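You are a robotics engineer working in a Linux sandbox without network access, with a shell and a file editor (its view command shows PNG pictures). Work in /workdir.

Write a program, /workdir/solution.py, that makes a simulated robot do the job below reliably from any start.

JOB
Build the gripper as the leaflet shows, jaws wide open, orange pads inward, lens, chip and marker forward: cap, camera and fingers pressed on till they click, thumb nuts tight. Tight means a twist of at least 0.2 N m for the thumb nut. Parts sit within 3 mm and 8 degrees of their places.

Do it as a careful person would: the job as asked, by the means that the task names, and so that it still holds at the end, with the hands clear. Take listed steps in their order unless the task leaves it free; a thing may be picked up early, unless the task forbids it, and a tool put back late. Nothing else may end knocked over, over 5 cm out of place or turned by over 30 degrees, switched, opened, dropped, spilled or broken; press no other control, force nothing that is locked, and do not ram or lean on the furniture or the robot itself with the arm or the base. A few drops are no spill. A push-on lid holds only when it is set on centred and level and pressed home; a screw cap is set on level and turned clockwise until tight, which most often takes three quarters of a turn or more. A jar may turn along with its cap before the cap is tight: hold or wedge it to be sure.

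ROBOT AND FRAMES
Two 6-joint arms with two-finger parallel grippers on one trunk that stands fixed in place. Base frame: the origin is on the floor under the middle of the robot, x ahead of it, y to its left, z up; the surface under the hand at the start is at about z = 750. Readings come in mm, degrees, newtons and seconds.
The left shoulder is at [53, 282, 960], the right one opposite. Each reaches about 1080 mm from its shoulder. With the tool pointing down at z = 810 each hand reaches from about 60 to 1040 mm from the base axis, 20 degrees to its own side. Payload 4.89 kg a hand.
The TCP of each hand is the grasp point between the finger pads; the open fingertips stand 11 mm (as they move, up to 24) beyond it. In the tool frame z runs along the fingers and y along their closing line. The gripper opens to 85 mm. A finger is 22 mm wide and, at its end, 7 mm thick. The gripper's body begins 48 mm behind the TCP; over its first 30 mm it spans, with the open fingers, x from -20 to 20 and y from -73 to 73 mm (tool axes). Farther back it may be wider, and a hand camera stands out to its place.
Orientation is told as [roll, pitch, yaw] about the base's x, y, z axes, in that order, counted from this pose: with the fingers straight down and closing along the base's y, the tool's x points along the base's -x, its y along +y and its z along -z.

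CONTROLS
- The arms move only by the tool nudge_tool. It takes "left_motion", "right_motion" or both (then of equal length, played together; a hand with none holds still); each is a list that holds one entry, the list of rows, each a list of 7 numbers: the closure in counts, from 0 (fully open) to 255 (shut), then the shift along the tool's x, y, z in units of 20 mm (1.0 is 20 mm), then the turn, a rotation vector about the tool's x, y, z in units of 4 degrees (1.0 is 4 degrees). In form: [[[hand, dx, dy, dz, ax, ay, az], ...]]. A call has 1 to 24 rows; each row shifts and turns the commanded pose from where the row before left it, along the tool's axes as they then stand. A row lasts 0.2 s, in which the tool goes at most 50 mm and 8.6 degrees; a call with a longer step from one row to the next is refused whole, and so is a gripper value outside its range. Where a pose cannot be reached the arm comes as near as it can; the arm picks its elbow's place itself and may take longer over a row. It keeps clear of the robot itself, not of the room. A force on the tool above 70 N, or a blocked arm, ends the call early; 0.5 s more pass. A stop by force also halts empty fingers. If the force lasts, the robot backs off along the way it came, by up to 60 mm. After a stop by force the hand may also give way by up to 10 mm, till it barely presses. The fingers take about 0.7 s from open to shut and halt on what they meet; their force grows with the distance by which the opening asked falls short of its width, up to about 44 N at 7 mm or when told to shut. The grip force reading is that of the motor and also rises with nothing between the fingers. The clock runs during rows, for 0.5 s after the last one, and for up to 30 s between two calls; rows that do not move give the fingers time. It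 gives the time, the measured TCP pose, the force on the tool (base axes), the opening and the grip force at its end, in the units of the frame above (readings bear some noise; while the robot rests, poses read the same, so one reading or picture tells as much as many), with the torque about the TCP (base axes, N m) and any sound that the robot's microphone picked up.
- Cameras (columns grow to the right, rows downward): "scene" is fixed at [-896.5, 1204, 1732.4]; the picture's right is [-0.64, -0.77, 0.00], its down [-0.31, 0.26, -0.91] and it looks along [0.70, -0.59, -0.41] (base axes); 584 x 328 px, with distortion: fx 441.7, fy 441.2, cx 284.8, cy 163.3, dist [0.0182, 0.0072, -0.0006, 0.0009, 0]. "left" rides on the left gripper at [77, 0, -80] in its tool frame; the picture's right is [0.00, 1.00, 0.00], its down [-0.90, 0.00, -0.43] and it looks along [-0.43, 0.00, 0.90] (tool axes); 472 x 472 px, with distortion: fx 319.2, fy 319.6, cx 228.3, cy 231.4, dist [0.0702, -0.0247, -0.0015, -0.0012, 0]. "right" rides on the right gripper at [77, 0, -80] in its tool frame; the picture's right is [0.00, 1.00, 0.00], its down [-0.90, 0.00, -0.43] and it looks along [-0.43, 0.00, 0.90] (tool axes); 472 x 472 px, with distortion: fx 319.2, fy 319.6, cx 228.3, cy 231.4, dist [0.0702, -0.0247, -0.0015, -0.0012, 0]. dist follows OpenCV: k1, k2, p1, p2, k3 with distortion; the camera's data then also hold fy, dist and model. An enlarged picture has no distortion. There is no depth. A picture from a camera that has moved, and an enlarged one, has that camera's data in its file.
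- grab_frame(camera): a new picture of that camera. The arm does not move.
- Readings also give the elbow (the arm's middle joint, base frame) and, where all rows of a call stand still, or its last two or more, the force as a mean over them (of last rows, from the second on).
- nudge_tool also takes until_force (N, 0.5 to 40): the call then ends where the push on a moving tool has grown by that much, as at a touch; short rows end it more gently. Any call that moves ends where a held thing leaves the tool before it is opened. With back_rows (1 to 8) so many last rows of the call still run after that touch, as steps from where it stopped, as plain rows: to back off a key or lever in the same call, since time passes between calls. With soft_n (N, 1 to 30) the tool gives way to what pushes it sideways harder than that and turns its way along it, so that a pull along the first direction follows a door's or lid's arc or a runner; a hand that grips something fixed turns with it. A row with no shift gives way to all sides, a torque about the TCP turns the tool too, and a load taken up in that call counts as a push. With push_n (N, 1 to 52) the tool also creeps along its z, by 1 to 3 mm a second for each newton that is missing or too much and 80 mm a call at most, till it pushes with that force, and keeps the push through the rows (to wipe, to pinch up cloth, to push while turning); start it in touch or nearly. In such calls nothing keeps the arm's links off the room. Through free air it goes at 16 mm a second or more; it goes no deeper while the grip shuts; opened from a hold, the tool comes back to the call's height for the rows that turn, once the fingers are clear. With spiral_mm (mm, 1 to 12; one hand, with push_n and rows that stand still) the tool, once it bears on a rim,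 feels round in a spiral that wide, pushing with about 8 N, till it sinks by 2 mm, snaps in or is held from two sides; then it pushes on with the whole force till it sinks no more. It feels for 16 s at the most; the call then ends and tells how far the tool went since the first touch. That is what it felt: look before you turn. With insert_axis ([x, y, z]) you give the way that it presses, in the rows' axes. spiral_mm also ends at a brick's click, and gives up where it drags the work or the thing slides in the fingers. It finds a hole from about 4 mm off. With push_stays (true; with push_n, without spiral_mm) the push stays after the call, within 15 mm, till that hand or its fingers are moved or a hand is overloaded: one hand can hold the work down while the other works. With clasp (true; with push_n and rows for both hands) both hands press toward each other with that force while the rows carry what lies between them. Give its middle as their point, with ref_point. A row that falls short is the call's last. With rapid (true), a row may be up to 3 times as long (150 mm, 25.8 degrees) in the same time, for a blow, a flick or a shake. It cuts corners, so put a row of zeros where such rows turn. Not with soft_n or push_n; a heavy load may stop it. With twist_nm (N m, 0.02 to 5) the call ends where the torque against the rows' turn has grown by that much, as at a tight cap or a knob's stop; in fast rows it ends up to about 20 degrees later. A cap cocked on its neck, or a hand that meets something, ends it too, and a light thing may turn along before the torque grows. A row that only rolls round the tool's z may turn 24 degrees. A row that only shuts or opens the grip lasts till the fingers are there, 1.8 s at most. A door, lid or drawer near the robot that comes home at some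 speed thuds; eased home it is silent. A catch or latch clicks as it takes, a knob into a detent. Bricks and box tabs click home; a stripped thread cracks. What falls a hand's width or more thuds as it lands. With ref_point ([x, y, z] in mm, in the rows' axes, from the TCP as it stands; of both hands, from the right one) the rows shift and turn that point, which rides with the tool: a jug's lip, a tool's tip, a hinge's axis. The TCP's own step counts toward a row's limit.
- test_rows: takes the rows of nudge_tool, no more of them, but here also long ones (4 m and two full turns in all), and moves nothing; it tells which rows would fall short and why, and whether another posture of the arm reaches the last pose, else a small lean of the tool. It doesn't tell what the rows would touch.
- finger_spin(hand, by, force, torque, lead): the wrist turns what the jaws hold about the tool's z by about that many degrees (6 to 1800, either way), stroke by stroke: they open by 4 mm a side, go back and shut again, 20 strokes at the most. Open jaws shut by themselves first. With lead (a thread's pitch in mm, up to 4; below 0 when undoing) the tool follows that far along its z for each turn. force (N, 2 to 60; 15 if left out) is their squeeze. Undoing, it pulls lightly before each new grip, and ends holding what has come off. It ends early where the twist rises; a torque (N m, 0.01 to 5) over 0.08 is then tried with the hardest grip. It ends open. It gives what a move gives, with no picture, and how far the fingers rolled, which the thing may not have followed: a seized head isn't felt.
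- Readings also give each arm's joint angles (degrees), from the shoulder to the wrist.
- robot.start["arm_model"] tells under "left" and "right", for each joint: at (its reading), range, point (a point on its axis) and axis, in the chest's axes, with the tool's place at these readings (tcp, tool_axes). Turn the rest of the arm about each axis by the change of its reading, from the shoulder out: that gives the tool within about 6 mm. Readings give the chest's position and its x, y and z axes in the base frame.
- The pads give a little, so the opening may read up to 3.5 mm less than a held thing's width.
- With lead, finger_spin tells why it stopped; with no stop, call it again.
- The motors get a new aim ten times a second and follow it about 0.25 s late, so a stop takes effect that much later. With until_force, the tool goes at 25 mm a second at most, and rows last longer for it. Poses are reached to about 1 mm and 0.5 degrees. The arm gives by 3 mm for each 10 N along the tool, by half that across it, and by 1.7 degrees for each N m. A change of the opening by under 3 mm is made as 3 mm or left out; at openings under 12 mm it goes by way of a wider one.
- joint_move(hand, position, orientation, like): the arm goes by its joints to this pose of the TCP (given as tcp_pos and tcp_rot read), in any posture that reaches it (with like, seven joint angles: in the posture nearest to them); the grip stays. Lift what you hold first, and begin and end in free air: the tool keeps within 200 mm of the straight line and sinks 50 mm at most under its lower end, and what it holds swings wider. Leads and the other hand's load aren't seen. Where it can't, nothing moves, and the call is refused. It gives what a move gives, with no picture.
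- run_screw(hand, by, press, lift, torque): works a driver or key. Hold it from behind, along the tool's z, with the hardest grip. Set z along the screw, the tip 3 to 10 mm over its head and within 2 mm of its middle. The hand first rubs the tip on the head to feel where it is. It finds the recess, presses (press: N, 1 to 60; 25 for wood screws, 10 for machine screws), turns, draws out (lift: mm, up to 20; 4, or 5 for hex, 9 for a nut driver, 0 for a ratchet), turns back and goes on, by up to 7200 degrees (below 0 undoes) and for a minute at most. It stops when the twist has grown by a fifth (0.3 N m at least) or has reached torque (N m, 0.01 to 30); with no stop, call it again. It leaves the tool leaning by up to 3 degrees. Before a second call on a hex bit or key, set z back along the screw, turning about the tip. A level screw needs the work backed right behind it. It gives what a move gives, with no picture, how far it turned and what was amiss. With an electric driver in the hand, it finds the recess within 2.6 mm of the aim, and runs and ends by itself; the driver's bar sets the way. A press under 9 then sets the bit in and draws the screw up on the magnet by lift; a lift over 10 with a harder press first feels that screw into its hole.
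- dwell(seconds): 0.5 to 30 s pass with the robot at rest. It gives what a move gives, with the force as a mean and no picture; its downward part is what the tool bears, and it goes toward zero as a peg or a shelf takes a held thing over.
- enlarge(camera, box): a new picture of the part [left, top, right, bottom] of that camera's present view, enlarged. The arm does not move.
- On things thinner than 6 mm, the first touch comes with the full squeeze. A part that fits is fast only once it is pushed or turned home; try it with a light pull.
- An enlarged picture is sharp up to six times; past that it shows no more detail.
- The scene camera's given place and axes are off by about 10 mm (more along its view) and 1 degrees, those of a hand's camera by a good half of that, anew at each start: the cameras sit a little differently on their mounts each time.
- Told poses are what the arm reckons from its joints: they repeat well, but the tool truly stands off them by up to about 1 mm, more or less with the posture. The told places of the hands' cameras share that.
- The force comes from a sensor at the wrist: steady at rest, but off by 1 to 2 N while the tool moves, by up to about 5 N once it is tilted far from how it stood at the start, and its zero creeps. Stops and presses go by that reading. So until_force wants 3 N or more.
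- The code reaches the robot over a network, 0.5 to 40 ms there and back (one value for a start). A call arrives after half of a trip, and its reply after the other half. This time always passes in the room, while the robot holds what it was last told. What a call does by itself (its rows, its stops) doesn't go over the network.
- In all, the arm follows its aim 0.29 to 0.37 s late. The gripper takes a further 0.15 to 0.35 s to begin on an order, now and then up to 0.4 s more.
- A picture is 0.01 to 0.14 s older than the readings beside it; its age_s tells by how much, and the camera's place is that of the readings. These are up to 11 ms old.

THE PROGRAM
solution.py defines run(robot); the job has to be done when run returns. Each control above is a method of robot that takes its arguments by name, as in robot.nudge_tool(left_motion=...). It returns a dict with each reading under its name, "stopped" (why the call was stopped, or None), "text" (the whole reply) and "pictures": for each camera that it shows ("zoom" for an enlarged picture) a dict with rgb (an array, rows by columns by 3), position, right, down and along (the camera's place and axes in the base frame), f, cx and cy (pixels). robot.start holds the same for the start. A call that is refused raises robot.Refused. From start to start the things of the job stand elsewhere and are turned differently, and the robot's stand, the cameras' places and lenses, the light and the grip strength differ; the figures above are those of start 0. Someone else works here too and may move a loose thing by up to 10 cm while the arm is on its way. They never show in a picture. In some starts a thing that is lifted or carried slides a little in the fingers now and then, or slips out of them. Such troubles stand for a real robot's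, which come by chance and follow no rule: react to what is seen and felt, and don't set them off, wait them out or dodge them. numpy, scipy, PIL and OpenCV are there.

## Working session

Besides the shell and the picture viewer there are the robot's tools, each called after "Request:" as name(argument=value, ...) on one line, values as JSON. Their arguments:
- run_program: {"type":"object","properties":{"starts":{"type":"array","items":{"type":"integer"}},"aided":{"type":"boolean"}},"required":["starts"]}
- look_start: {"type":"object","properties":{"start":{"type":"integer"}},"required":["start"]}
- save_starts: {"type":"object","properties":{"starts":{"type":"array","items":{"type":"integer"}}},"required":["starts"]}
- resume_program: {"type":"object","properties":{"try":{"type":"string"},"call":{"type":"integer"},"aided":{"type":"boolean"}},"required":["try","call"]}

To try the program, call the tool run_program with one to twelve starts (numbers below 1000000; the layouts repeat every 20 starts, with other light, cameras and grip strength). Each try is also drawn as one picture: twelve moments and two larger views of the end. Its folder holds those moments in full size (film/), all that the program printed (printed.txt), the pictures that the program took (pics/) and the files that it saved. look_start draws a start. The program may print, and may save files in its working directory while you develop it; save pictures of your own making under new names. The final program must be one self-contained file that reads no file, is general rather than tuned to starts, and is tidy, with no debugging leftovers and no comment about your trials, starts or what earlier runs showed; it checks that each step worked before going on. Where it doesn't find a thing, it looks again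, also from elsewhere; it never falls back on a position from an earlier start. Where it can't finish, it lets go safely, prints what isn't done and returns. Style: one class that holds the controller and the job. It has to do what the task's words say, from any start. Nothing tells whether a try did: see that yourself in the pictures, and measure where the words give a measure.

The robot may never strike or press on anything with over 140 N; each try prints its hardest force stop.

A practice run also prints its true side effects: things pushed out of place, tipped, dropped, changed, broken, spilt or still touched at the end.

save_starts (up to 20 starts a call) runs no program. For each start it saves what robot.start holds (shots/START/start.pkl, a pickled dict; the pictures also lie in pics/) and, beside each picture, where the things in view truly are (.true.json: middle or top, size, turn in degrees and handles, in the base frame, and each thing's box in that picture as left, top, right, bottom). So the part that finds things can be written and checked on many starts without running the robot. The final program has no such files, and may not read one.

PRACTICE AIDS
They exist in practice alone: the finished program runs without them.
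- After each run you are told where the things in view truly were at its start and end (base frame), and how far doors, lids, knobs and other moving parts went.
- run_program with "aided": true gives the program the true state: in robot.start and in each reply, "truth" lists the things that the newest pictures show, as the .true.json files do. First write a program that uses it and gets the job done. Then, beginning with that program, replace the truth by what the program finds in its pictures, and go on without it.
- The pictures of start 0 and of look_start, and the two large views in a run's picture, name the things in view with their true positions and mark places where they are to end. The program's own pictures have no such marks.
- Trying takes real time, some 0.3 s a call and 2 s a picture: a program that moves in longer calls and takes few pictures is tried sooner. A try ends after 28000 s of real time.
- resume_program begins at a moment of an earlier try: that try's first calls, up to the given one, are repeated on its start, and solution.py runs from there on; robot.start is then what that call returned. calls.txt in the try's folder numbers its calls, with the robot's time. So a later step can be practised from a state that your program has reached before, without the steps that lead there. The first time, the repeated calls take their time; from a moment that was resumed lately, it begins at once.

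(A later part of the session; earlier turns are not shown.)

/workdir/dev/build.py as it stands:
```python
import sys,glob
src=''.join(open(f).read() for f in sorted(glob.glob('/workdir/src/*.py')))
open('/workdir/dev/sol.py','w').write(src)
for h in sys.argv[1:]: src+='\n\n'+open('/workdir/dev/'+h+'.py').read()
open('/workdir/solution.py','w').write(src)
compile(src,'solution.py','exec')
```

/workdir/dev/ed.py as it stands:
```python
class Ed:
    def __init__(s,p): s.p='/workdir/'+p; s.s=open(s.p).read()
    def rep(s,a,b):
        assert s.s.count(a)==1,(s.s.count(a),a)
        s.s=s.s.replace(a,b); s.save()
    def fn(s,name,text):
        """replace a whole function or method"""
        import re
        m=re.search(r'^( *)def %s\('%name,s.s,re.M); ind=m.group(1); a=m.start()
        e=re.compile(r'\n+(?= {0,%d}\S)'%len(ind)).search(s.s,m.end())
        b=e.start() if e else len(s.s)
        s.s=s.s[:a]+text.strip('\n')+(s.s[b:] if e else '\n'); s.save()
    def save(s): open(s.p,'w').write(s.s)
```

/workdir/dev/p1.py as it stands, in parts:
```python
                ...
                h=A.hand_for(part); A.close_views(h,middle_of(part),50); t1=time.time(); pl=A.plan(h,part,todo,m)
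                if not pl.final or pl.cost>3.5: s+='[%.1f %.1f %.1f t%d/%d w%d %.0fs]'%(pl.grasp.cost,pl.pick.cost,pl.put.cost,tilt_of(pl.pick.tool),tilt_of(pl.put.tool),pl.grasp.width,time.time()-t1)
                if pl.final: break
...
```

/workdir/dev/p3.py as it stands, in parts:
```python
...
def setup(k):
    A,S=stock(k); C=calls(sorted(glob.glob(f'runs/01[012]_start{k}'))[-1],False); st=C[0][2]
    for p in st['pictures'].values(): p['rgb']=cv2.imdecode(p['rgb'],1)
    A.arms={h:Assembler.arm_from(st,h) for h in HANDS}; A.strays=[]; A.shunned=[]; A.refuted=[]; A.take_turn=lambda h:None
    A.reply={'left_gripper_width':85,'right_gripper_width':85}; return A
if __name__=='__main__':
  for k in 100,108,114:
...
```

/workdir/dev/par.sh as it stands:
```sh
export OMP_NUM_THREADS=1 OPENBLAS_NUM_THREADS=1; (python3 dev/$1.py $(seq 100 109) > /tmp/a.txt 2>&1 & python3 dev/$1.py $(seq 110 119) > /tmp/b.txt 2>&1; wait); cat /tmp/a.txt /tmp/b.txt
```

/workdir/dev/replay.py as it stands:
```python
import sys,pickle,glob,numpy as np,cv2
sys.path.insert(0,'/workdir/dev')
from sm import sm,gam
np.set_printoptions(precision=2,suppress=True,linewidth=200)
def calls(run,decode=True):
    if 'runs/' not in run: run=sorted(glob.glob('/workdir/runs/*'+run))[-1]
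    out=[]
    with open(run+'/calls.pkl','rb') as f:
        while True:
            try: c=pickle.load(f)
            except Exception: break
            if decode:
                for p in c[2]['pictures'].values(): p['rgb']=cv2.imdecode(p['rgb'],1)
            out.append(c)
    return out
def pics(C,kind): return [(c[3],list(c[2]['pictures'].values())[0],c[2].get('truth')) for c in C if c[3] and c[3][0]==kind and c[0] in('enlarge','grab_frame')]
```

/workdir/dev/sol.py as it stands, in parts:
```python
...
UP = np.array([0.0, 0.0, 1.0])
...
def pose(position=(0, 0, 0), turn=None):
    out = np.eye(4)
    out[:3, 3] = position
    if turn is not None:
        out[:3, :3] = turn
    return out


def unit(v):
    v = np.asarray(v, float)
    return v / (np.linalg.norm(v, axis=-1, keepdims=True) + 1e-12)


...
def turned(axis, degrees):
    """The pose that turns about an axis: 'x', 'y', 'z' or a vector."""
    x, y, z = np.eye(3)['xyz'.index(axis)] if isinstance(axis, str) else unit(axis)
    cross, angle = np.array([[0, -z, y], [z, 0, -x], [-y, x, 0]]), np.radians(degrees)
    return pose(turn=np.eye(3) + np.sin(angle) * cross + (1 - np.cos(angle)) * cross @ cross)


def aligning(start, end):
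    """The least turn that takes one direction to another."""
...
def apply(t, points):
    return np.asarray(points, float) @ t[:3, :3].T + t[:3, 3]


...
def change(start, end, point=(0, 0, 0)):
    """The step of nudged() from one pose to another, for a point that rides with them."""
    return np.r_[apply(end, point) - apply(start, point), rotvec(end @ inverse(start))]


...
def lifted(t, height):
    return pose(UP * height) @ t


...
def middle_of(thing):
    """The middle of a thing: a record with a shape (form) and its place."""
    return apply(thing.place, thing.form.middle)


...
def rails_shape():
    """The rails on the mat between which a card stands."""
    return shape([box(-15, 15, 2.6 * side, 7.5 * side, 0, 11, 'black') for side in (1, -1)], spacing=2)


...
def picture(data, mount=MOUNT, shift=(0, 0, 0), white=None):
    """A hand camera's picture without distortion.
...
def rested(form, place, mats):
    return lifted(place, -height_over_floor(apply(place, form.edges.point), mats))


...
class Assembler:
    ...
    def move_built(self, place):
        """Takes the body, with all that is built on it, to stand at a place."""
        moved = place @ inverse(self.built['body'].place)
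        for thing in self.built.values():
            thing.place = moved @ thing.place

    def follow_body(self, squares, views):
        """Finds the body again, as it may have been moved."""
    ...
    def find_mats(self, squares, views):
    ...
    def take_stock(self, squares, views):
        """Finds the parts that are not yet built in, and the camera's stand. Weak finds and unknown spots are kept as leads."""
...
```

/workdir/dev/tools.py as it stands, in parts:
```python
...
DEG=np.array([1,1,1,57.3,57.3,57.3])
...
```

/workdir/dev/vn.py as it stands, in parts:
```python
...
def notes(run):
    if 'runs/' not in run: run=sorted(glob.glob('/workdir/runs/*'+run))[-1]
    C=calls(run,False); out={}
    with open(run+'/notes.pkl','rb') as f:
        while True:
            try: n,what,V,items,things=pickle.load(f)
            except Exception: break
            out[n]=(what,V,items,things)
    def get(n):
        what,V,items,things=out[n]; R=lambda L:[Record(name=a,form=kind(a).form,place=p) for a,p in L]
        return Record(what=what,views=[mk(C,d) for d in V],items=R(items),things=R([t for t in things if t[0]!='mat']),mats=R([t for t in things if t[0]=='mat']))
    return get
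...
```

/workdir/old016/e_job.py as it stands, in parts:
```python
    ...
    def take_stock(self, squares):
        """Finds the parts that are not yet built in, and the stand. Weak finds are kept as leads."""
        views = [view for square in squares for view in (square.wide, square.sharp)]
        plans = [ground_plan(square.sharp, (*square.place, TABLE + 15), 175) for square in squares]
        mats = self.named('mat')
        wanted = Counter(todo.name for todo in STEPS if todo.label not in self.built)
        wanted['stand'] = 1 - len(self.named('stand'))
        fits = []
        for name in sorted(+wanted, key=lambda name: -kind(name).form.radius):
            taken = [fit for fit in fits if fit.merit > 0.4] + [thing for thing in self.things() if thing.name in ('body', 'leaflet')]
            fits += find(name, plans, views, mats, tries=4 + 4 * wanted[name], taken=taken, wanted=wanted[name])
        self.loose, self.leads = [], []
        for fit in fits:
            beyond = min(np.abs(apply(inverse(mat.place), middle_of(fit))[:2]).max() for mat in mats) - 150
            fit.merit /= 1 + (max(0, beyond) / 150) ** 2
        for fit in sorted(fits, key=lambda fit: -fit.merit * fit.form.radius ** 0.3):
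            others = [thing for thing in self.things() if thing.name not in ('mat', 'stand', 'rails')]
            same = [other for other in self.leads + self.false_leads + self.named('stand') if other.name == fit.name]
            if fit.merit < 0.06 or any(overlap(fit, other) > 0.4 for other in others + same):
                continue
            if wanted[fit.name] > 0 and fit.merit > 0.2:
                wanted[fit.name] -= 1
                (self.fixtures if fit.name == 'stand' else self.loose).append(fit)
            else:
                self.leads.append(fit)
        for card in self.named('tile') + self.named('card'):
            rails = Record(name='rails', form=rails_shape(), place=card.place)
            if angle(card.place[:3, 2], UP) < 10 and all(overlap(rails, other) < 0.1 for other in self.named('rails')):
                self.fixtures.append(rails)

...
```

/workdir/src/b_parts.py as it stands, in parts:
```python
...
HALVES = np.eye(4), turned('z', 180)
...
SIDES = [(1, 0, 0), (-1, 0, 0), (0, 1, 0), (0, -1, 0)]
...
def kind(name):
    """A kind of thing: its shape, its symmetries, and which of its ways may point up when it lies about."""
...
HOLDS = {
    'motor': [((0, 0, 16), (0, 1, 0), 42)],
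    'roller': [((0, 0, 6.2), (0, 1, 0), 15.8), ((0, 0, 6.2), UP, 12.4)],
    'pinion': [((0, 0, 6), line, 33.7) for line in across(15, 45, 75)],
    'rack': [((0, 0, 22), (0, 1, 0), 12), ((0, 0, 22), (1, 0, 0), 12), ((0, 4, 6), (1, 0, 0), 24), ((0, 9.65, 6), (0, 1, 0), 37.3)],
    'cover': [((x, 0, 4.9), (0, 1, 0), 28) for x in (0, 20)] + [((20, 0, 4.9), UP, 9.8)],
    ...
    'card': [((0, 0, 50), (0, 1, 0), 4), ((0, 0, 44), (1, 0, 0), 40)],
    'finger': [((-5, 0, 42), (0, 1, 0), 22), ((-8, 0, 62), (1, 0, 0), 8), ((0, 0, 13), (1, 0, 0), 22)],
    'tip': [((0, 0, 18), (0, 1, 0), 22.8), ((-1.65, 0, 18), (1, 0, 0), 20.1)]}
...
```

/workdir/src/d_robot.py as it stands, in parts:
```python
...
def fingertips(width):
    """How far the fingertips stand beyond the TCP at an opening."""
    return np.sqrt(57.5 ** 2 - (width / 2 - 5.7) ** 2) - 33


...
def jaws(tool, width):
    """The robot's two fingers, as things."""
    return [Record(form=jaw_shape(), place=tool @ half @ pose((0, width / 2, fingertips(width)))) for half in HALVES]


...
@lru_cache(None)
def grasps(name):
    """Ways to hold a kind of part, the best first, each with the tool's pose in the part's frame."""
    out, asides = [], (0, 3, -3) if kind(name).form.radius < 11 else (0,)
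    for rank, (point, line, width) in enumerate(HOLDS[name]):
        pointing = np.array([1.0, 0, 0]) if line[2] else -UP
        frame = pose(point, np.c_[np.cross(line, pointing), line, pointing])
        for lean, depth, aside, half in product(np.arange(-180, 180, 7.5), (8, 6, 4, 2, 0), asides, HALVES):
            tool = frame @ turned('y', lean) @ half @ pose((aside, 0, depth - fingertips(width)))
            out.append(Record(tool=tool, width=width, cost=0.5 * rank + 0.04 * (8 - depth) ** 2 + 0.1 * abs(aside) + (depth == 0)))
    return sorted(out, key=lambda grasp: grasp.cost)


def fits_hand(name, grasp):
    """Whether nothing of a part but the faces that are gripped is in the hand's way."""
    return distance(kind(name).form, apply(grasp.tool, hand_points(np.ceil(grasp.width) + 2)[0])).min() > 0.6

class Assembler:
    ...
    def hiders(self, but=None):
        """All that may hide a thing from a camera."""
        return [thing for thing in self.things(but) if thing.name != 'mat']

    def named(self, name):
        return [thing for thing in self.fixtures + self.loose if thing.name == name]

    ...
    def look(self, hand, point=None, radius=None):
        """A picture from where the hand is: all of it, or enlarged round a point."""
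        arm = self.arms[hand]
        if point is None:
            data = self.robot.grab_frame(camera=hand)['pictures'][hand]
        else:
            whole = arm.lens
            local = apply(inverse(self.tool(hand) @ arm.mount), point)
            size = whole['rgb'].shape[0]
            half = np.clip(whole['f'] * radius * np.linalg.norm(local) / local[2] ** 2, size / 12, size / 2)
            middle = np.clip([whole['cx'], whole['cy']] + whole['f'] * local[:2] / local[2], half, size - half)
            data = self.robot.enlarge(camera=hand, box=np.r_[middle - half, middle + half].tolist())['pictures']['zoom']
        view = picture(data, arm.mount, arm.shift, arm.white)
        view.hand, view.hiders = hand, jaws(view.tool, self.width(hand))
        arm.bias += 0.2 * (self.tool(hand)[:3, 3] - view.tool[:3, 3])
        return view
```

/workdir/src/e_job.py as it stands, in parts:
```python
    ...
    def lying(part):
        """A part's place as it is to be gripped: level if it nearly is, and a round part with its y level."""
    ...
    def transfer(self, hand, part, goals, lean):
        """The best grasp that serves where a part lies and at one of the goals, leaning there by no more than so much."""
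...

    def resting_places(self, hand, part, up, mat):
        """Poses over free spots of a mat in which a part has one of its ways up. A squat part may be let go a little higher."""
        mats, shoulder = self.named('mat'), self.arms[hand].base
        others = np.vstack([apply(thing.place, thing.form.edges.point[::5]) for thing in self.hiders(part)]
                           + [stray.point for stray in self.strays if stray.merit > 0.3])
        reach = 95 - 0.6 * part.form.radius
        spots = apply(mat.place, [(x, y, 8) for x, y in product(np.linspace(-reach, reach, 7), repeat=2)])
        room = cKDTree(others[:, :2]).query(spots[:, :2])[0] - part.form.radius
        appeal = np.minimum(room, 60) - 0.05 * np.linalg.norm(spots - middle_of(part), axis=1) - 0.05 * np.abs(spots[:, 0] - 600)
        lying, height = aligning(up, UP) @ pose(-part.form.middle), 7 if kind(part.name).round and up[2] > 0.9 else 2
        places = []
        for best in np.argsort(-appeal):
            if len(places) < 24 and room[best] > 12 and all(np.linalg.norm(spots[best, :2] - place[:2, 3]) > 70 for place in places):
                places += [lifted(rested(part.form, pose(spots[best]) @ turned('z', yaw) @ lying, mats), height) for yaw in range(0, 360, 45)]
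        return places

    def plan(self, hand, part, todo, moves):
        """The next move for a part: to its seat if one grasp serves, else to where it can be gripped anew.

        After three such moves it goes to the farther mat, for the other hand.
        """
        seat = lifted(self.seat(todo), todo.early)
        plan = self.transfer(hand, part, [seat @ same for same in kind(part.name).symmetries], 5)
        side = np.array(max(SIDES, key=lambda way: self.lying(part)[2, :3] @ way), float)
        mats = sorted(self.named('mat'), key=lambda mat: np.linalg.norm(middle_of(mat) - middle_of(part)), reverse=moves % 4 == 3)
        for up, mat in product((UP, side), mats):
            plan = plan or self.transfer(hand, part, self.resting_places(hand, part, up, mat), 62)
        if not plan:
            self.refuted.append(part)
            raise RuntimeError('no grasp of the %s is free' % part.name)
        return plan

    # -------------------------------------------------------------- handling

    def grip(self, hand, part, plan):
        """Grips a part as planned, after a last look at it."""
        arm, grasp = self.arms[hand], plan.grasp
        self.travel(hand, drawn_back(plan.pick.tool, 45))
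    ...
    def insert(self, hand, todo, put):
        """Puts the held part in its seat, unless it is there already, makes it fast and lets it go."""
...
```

```bash
cd /workdir && cat > /tmp/e5.py <<'E'
import sys; sys.path.insert(0,'/workdir/dev')
from ed import Ed
e=Ed('src/d_robot.py')
e.fn('grasps','''
def grasps(name):
    """Ways to hold a kind of part, the best first, each with the tool's pose in the part's frame.

    A nut is always held in the middle of the pads, so that it turns true with the tool.
    """
    out, asides = [], (0,) if name == 'nut' else (0, 3, -3)
    for rank, (point, line, width) in enumerate(HOLDS[name]):
        pointing = np.cross(line, (0, 1, 0)) if line[2] else -UP
        frame = pose(point, np.c_[np.cross(line, pointing), line, pointing])
        for lean, depth, aside, half in product(np.arange(-180, 180, 7.5), (8, 6, 4, 2, 0), asides, HALVES):
            tool = frame @ turned('y', lean) @ half @ pose((aside, 0, depth - fingertips(width)))
            out.append(Record(tool=tool, width=width, cost=0.5 * rank + 0.04 * (8 - depth) ** 2 + 0.2 * abs(aside) + (depth == 0)))
    return sorted(out, key=lambda grasp: grasp.cost)
''')
e=Ed('src/b_parts.py')
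e.rep("((-8, 0, 62), (1, 0, 0), 8), ((0, 0, 13), (1, 0, 0), 22)],","((-8, 0, 63), (1, 0, 0), 8), ((0, 0, 12), (1, 0, 0), 22)],")
e=Ed('src/e_job.py')
e.fn('plan','''
    def plan(self, hand, part, todo, moves):
        """The next move for a part: to its seat if a good grasp serves, else to a mat, upright or as it lies, to be gripped anew.

        The more such moves it has behind it, the less another is liked; the fourth goes to the other mat.
        """
        seat = lifted(self.seat(todo), todo.early)
        best = self.transfer(hand, part, [seat @ same for same in kind(part.name).symmetries], 5)
        side = np.array(max(SIDES, key=lambda way: self.lying(part)[2, :3] @ way), float)
        mats = sorted(self.named('mat'), key=lambda mat: np.linalg.norm(middle_of(mat) - middle_of(part)), reverse=moves == 3)
        for detour, up, mat in (4, UP, mats[0]), (11, side, mats[0]), (14, UP, mats[1]), (18, side, mats[1]):
            detour *= 1 + 2 * moves
            if not best or best.cost > detour:
                plan = self.transfer(hand, part, self.resting_places(hand, part, up, mat), 62)
                if plan and (not best or plan.cost + detour < best.cost):
                    best, best.cost = plan, plan.cost + detour
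        if not best:
            self.refuted.append(part)
            raise RuntimeError('no grasp of the %s is free' % part.name)
        return best
''')
e.rep("mats, shoulder = self.named('mat'), self.arms[hand].base","mats = self.named('mat')")
e.rep("def resting_places(self, hand, part, up, mat)","def resting_places(self, part, up, mat)")
e.rep("self.resting_places(hand, part, up, mat)","self.resting_places(part, up, mat)")
E
python3 /tmp/e5.py; python3 dev/build.py; sed -i 's/if not pl.final or pl.cost>3.5/if not pl.final or pl.cost>3.2/' dev/p1.py;  timeout 570 bash dev/par.sh p1
```

```text
100 51s  nut[0.2 0.5 0.3 t25/22 w26 2s] camera[1.8 0.7 2.3 t15/60 w12 2s] fingerERR no grasp of the finger is free finger[1.6 0.1 0.0 t0/0 w22 3s][1.9 1.3 1.3 t45/45 w8 2s] tip[1.3 1.3 1.3 t45/45 w20 2s]
101 36s  camera[0.0 0.6 2.3 t29/60 w34 1s] finger[2.5 1.0 2.3 t32/60 w8 1s] finger[1.3 0.7 1.7 t33/52 w8 2s]
102 41s  nut[0.2 0.5 0.3 t21/22 w26 2s] camera[0.2 0.6 2.3 t22/60 w34 2s] finger[1.8 0.1 0.0 t0/0 w22 2s][1.9 1.3 1.3 t44/45 w8 1s] finger[1.6 0.2 0.0 t0/0 w22 3s][1.9 1.3 1.3 t45/45 w8 1s] tip[0.5 0.0 0.0 t0/0 w20 2s][1.1 0.9 1.7 t37/52 w20 1s]
103 41s  camera[0.0 0.5 1.7 t23/52 w34 2s] finger[1.6 0.2 0.0 t0/0 w22 2s][1.9 1.3 1.3 t44/45 w8 1s] finger[1.6 0.1 0.0 t9/7 w22 2s][1.9 1.3 1.3 t44/45 w8 1s]
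104 45s  cover[1.9 1.2 0.2 t0/0 w28 3s] camera[0.0 1.0 0.9 t37/37 w34 3s] finger[1.3 0.5 0.0 t16/7 w8 3s][1.9 1.3 1.3 t45/45 w8 2s] finger[4.1 1.1 2.3 t29/60 w8 4s]
105 36s  camera[0.0 1.0 0.9 t37/37 w34 2s] finger[1.9 0.9 1.7 t37/52 w8 1s] finger[1.1 1.8 0.9 t52/37 w8 2s]
106 33s  camera[0.0 0.9 2.3 t29/60 w34 2s] finger[1.9 1.3 1.3 t45/45 w8 2s] finger[1.3 0.6 2.3 t30/60 w8 2s]
107 40s  cap[0.6 1.2 2.2 t34/59 w21 4s] camera[0.0 1.2 1.3 t38/45 w34 2s] finger[1.9 1.4 1.3 t44/45 w8 1s] finger[1.9 1.3 1.3 t44/45 w8 1s]
108 34s  camera[0.6 0.7 1.8 t28/52 w34 2s] finger[1.9 1.3 1.3 t44/45 w8 1s] finger[2.5 0.7 0.0 t0/0 w8 4s][1.9 1.3 1.3 t44/45 w8 1s] tip[1.2 1.1 2.3 t33/59 w22 2s]
109 32s  camera[0.0 0.3 2.3 t20/60 w34 1s] finger[1.3 1.3 1.3 t45/45 w8 2s] finger[1.9 0.9 1.7 t37/52 w8 1s]
110 51s  nut[0.2 0.4 0.6 t16/29 w26 2s] camera[0.0 0.0 0.0 t0/0 w34 1s][0.0 1.3 1.3 t45/45 w34 1s] finger[1.9 1.5 1.3 t44/45 w8 2s] finger[1.6 0.2 0.0 t0/0 w22 3s][1.1 0.0 0.0 t0/0 w8 2s][1.1 0.0 0.0 t0/0 w8 2s][1.6 0.0 0.0 t0/0 w22 3s][1.9 1.3 1.3 t45/45 w8 2s] tip[1.2 0.6 2.3 t30/59 w22 1s]
111 39s  camera[0.0 1.0 0.9 t37/37 w34 3s] finger[1.9 1.3 1.3 t45/45 w8 2s] finger[1.9 0.9 1.7 t37/52 w8 2s] tip[2.0 1.3 1.3 t45/44 w22 2s]
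112 42s  camera[1.0 0.1 0.0 t6/0 w12 3s][0.0 0.6 2.3 t30/60 w34 2s] NO-tile finger[1.7 0.7 2.3 t30/60 w8 2s] finger[1.9 1.1 1.7 t37/52 w8 2s] tip[1.1 1.4 1.3 t45/45 w20 2s]
113 34s  nut[1.4 2.6 2.2 t31/59 w26 1s] camera[0.0 0.6 2.4 t30/60 w34 1s] finger[1.9 0.9 1.7 t37/52 w8 1s] finger[1.3 1.0 1.7 t38/52 w8 1s]
114 43s  cap[0.6 0.2 0.3 t17/22 w21 5s] camera[0.0 1.2 1.4 t44/45 w34 1s] finger[1.6 0.2 0.0 t6/7 w22 2s][1.9 1.3 1.4 t45/45 w8 1s] finger[1.9 2.0 0.9 t52/37 w8 2s]
115 36s  cap[1.2 1.5 1.3 t48/44 w21 4s] camera[1.6 0.2 2.3 t15/60 w12 2s] finger[1.9 1.4 1.3 t44/45 w8 2s] finger[1.3 0.6 2.3 t29/60 w8 2s]
116 29s  NO-roller cap[0.6 0.7 2.2 t33/59 w21 3s] camera[1.6 1.6 2.3 t29/60 w12 2s] finger[2.5 2.9 0.9 t60/37 w8 2s] tip[0.7 0.6 2.3 t30/60 w20 1s]
117 43s  camera[0.2 1.0 1.9 t35/52 w34 2s] finger[1.1 0.0 0.0 t0/0 w8 2s][1.1 0.0 0.0 t0/0 w8 2s][1.1 0.0 0.0 t0/0 w8 2s][1.1 0.0 0.0 t0/0 w8 3s][1.9 1.0 1.7 t37/52 w8 2s] finger[1.9 2.1 1.7 t37/52 w8 2s]
118 40s  roller[1.4 1.4 2.3 t21/59 w15 5s] camera[0.0 0.9 1.3 t38/37 w34 2s] finger[4.1 0.6 2.3 t26/60 w8 2s]
119 43s  rack[1.7 0.4 0.0 t11/0 w12 3s][4.1 1.3 1.3 t44/45 w12 2s] cap[0.6 0.8 2.3 t35/59 w21 3s] camera[1.4 0.9 2.3 t35/60 w34 2s] finger[1.6 0.1 0.0 t0/0 w22 2s][1.9 1.3 1.3 t45/45 w8 1s] finger[0.2 0.9 1.7 t37/52 w22 2s]
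```

```bash
cd /workdir && cat > /tmp/e6.py <<'E'
import sys; sys.path.insert(0,'/workdir/dev')
from ed import Ed
e=Ed('src/b_parts.py')
e.rep("((0, 0, 12), (1, 0, 0), 22)],","((0, 0, 12), (1, 0, 0), 22),\n               ((-3.7, 0, 36), unit((3, 0, 1)), 22.3)],")
e=Ed('src/e_job.py')
e.fn('resting_places','''
    def resting_places(self, hand, part, up, mat):
        """Poses over free spots of a mat in which a part has one of its ways up.

        A part on its side is laid with its top toward the arm, and a squat one may be let go a little higher.
        """
        others = np.vstack([apply(thing.place, thing.form.edges.point[::5]) for thing in self.hiders(part)]
                           + [stray.point for stray in self.strays if stray.merit > 0.3])
        reach = 95 - 0.6 * part.form.radius
        spots = apply(mat.place, [(x, y, 8) for x, y in product(np.linspace(-reach, reach, 7), repeat=2)])
        room = cKDTree(others[:, :2]).query(spots[:, :2])[0] - part.form.radius
        appeal = np.minimum(room, 60) - 0.05 * np.linalg.norm(spots - middle_of(part), axis=1) - 0.05 * np.abs(spots[:, 0] - 600)
        lying, height = aligning(up, UP) @ pose(-part.form.middle), 7 if kind(part.name).round and up[2] else 2
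        chosen, places = [], []
        for spot, free in zip(spots[np.argsort(-appeal)], room[np.argsort(-appeal)]):
            if len(chosen) < 3 and free > 8 and all(np.linalg.norm(spot - other) > 60 for other in chosen):
                chosen.append(spot)
                toward = np.degrees(np.arctan2(*(self.arms[hand].base - spot)[1::-1]) - np.arctan2(*lying[1::-1, 2]))
                yaws = range(0, 360, 45) if up[2] or part.place[2, 2] < -0.5 else (toward - 30, toward, toward + 30)
                places += [lifted(rested(part.form, pose(spot) @ turned('z', yaw) @ lying, [mat]), height) for yaw in yaws]
        return places
''')
e.rep("self.resting_places(part, up, mat)","self.resting_places(hand, part, up, mat)")
E
python3 /tmp/e6.py; python3 dev/build.py; timeout 570 bash dev/par.sh p1
```

```text
100 40s  nut[0.2 0.5 0.3 t25/22 w26 2s] camera[1.8 0.7 2.3 t15/60 w12 3s] finger[2.1 0.9 1.9 t37/54 w22 3s] finger[2.1 1.0 1.9 t37/54 w22 3s] tip[1.3 1.3 1.3 t45/45 w20 2s]
101 33s  camera[0.0 0.6 2.3 t29/60 w34 1s] finger[2.5 1.0 2.3 t32/60 w8 3s] finger[1.3 0.7 1.7 t33/52 w8 3s]
102 36s  nut[0.2 0.5 0.3 t21/22 w26 2s] camera[0.2 0.6 2.3 t22/60 w34 2s] finger[1.8 0.1 0.0 t0/0 w22 3s][1.9 1.3 1.3 t44/45 w8 2s] finger[2.1 1.1 1.9 t37/54 w22 3s] tip[0.5 0.0 0.0 t0/0 w20 1s][1.1 0.9 1.7 t37/52 w20 2s]
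103 33s  camera[0.0 0.5 1.7 t23/52 w34 3s] finger[2.1 1.1 1.9 t37/54 w22 3s] finger[2.9 2.4 1.9 t47/54 w22 3s]
104 38s  cover[1.9 1.2 0.2 t0/0 w28 2s] camera[0.0 1.0 0.9 t37/37 w34 3s] finger[1.3 0.7 0.0 t16/7 w8 3s][1.9 1.3 1.3 t44/45 w8 2s] finger[2.1 1.1 1.9 t37/54 w22 2s]
105 29s  camera[0.0 1.0 0.9 t37/37 w34 2s] finger[1.9 0.9 1.7 t37/52 w8 2s] finger[1.1 1.8 0.9 t52/37 w8 2s]
106 27s  camera[0.0 0.9 2.3 t29/60 w34 2s] finger[1.9 1.3 1.3 t45/45 w8 2s] finger[1.3 0.6 2.3 t30/60 w8 2s]
107 34s  cap[0.6 1.2 2.2 t34/59 w21 3s] camera[0.0 1.2 1.3 t38/45 w34 2s] finger[1.9 1.4 1.3 t44/45 w8 2s] finger[1.9 1.3 1.3 t44/45 w8 2s]
108 32s  camera[0.6 0.7 1.7 t28/52 w34 2s] finger[1.9 1.3 1.3 t44/45 w8 2s] finger[2.5 0.7 0.0 t0/0 w8 6s][1.9 1.3 1.3 t44/45 w8 2s] tip[1.2 1.1 2.3 t33/59 w22 1s]
109 29s  camera[0.0 0.3 2.3 t20/60 w34 1s] finger[1.3 1.3 1.3 t45/45 w8 3s] finger[1.9 0.9 1.7 t37/52 w8 2s]
110 40s  nut[0.2 0.4 0.6 t16/29 w26 2s] camera[0.0 0.0 0.8 t0/0 w34 2s][0.0 1.4 1.3 t44/45 w34 2s] finger[1.9 1.5 1.3 t44/45 w8 3s] finger[2.1 1.0 1.9 t37/54 w22 3s] tip[1.2 0.6 2.3 t30/59 w22 1s]
111 37s  camera[0.0 1.0 0.9 t37/37 w34 2s] finger[1.9 1.3 1.3 t45/45 w8 3s] finger[1.9 0.9 1.7 t37/52 w8 3s] tip[2.0 1.3 1.3 t45/44 w22 1s]
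112 41s  camera[1.0 0.0 0.8 t0/7 w12 5s][0.0 1.4 1.3 t44/45 w34 3s] NO-tile finger[1.7 0.7 2.3 t30/60 w8 2s] finger[1.9 1.1 1.7 t37/52 w8 3s] tip[1.1 1.4 1.3 t45/45 w20 2s]
113 32s  nut[1.4 2.6 2.3 t31/59 w26 1s] camera[0.0 0.6 2.3 t30/60 w34 1s] finger[1.9 0.9 1.7 t37/52 w8 2s] finger[1.3 1.0 1.7 t38/52 w8 2s]
114 35s  cap[0.6 0.2 0.3 t17/22 w21 4s] camera[0.0 1.2 1.4 t44/45 w34 1s] finger[2.1 0.6 2.0 t28/54 w22 1s] finger[1.9 1.5 1.3 t45/45 w8 2s]
115 31s  cap[1.2 1.5 1.3 t48/44 w21 3s] camera[1.6 0.2 2.3 t15/60 w12 2s] finger[1.9 1.4 1.3 t44/45 w8 2s] finger[1.3 0.6 2.3 t29/60 w8 2s]
116 23s  NO-roller cap[0.6 0.7 2.3 t33/59 w21 2s] camera[1.6 1.6 2.3 t29/60 w12 2s] finger[2.5 2.9 0.9 t60/37 w8 2s] tip[0.7 0.6 2.3 t30/60 w20 1s]
117 32s  camera[0.2 1.0 1.8 t35/52 w34 2s] finger[1.1 0.0 0.0 t0/0 w8 2s][2.1 1.0 1.9 t37/54 w22 2s] finger[1.9 2.1 1.7 t37/52 w8 3s]
118 33s  roller[1.4 1.4 2.3 t21/59 w15 4s] camera[0.0 0.9 1.0 t38/37 w34 2s] finger[4.1 0.6 2.3 t26/60 w8 2s]
119 40s  rack[1.7 0.4 0.0 t11/0 w12 3s][4.1 1.3 1.3 t44/45 w12 2s] cap[0.6 0.8 2.3 t35/59 w21 2s] camera[1.4 0.9 2.3 t35/60 w34 2s] finger[2.1 1.0 1.9 t37/54 w22 2s] finger[0.2 0.9 1.7 t37/52 w22 2s]
```

```bash
cd /workdir && cat > dev/snap.py <<'E'
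from tools import *
import time
FORMS={n:kind(n).form for n in list(HOLDS)+['body','stand','mat']}; FORMS['rails']=rails_shape()
class UPK(pickle.Unpickler):
    def persistent_load(s,n): return FORMS[n]
def load(run,n):
    run=sorted(glob.glob('/workdir/runs/*'+run.replace('_','_start')))[-1]; A=Assembler.__new__(Assembler)
    A.__dict__.update(strays=[],refuted=[],shunned=[]); A.__dict__.update(UPK(open(f'{run}/state_{n}.pkl','rb')).load())
    A.note=lambda *a,views=None,items=None: print(*[np.round(x*DEG,2) if isinstance(x,np.ndarray) and x.shape==(6,) else x for x in a])
    return A,calls(run,False)
def view_of(A,c):
    h=c[1]['camera']; p=dict(list(c[2]['pictures'].values())[0]); p['rgb']=cv2.imdecode(p['rgb'],1); a=A.arms[h]
    v=picture(p,a.mount,a.shift,a.white); v.hand=h; v.hiders=jaws(v.tool,c[2].get(h+'_gripper_width',85)); return v
def last_scan(A,C,n):
    P=[c for c in C[:n+1] if c[0] in('grab_frame','enlarge')]
    while P[-2][0]!='grab_frame': P.pop()
    V=[view_of(A,c) for c in P[-20:]]
    return [Record(place=np.round(w.pose[:2,3]),wide=w,sharp=s) for w,s in zip(V[::2],V[1::2])],V
if __name__=='__main__':
    for run,n in (('016_201',713),('016_205',573),('016_206',611)):
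        A,C=load(run,n); S,V=last_scan(A,C,n); true=A.built['body'].place.copy()
        for d,yaw in ((0,0),(4,1),(12,0),(70,25)):
            A.move_built(pose((d,-d/2,0))@true@turned('z',yaw)); t0=time.time(); A.follow_body(S,V); print('   ->',d,change(true,A.built['body'].place)*DEG,'%.1fs'%(time.time()-t0))
        A.move_built(true); A.find_mats(S,V); t0=time.time(); A.take_stock(S,V); print('%.1fs'%(time.time()-t0))
E
python3 dev/snap.py
```

```text
body again [np.float64(0.58)] [ 0.06  0.65 -0.12 -0.01  0.01  0.07]
   -> 0 [ 0.06  0.65 -0.12 -0.01  0.01  0.07] 0.1s
body again [np.float64(0.57)] [-4.13  2.91 -0.05 -0.02  0.02 -1.06]
   -> 4 [-0.13  0.91 -0.05 -0.01  0.02 -0.06] 0.1s
body again [np.float64(0.29), np.float64(0.23), np.float64(0.22)] [ 20.69   3.74   0.5    0.41  -0.01 179.27]
   -> 12 [ 5.87 -6.37 -0.05 -0.01  0.01 -0.21] 3.5s
body again [np.float64(0.11), np.float64(0.23), np.float64(0.22)] [  2.21   0.39   0.01   0.     0.01 179.61]
   -> 70 [-12.61  -9.71  -0.54  -0.03  -0.25   0.13] 3.4s
stock fin60 tip61 tip58 fin42 | [(708, -335, 0.34), (648, -330, 0.52), (708, -197, 0.42), (745, 199, 0.3)]
5.3s
body again [np.float64(0.61)] [-0.22 -0.21 -0.16 -0.01 -0.01 -0.02]
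   -> 0 [-0.22 -0.21 -0.16 -0.01 -0.01 -0.02] 0.2s
body again [np.float64(0.6)] [-4.25  1.74 -0.13 -0.01 -0.02 -1.05]
   -> 4 [-0.25 -0.26 -0.13 -0.01 -0.02 -0.05] 0.2s
body again [np.float64(0.19), np.float64(0.28), np.float64(0.25)] [  2.58   3.26  -0.     0.     0.   178.26]
   -> 12 [-12.39  -3.46  -0.66   0.02   0.09  -0.13] 3.5s
body again [np.float64(0.11), np.float64(0.28), np.float64(0.25)] [  2.58   3.26  -0.     0.     0.   178.26]
   -> 70 [-12.39  -3.46  -0.66   0.02   0.09  -0.13] 3.4s
stock cam71 fin63 fin59 tip62 tip52 til45 car40 | [(493, -259, 0.38), (346, -217, 0.32), (666, 73, 0.3)]
9.3s
body again [np.float64(0.62)] [ 0.21  0.92 -0.01  0.01 -0.01 -0.  ]
   -> 0 [ 0.21  0.92 -0.01  0.01 -0.01 -0.  ] 0.1s
body again [np.float64(0.56)] [-3.91  3.1   0.    0.01 -0.02 -1.14]
   -> 4 [ 0.09  1.1   0.    0.01 -0.02 -0.14] 0.1s
body again [np.float64(0.22), np.float64(0.15), np.float64(0.21)] [-19.8  -13.47   0.26  -0.08   0.03   0.02]
   -> 12 [10.28 -6.03  0.03  0.    0.    0.04] 3.0s
body again [np.float64(0.09), np.float64(0.15), np.float64(0.21)] [-1.89 -0.17  0.02 -0.   -0.   -0.58]
   -> 70 [28.19  7.27 -0.21  0.08 -0.03 -0.57] 3.0s
stock fin62 fin58 tip63 tip57 | [(333, -49, 0.31)]
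4.7s
```

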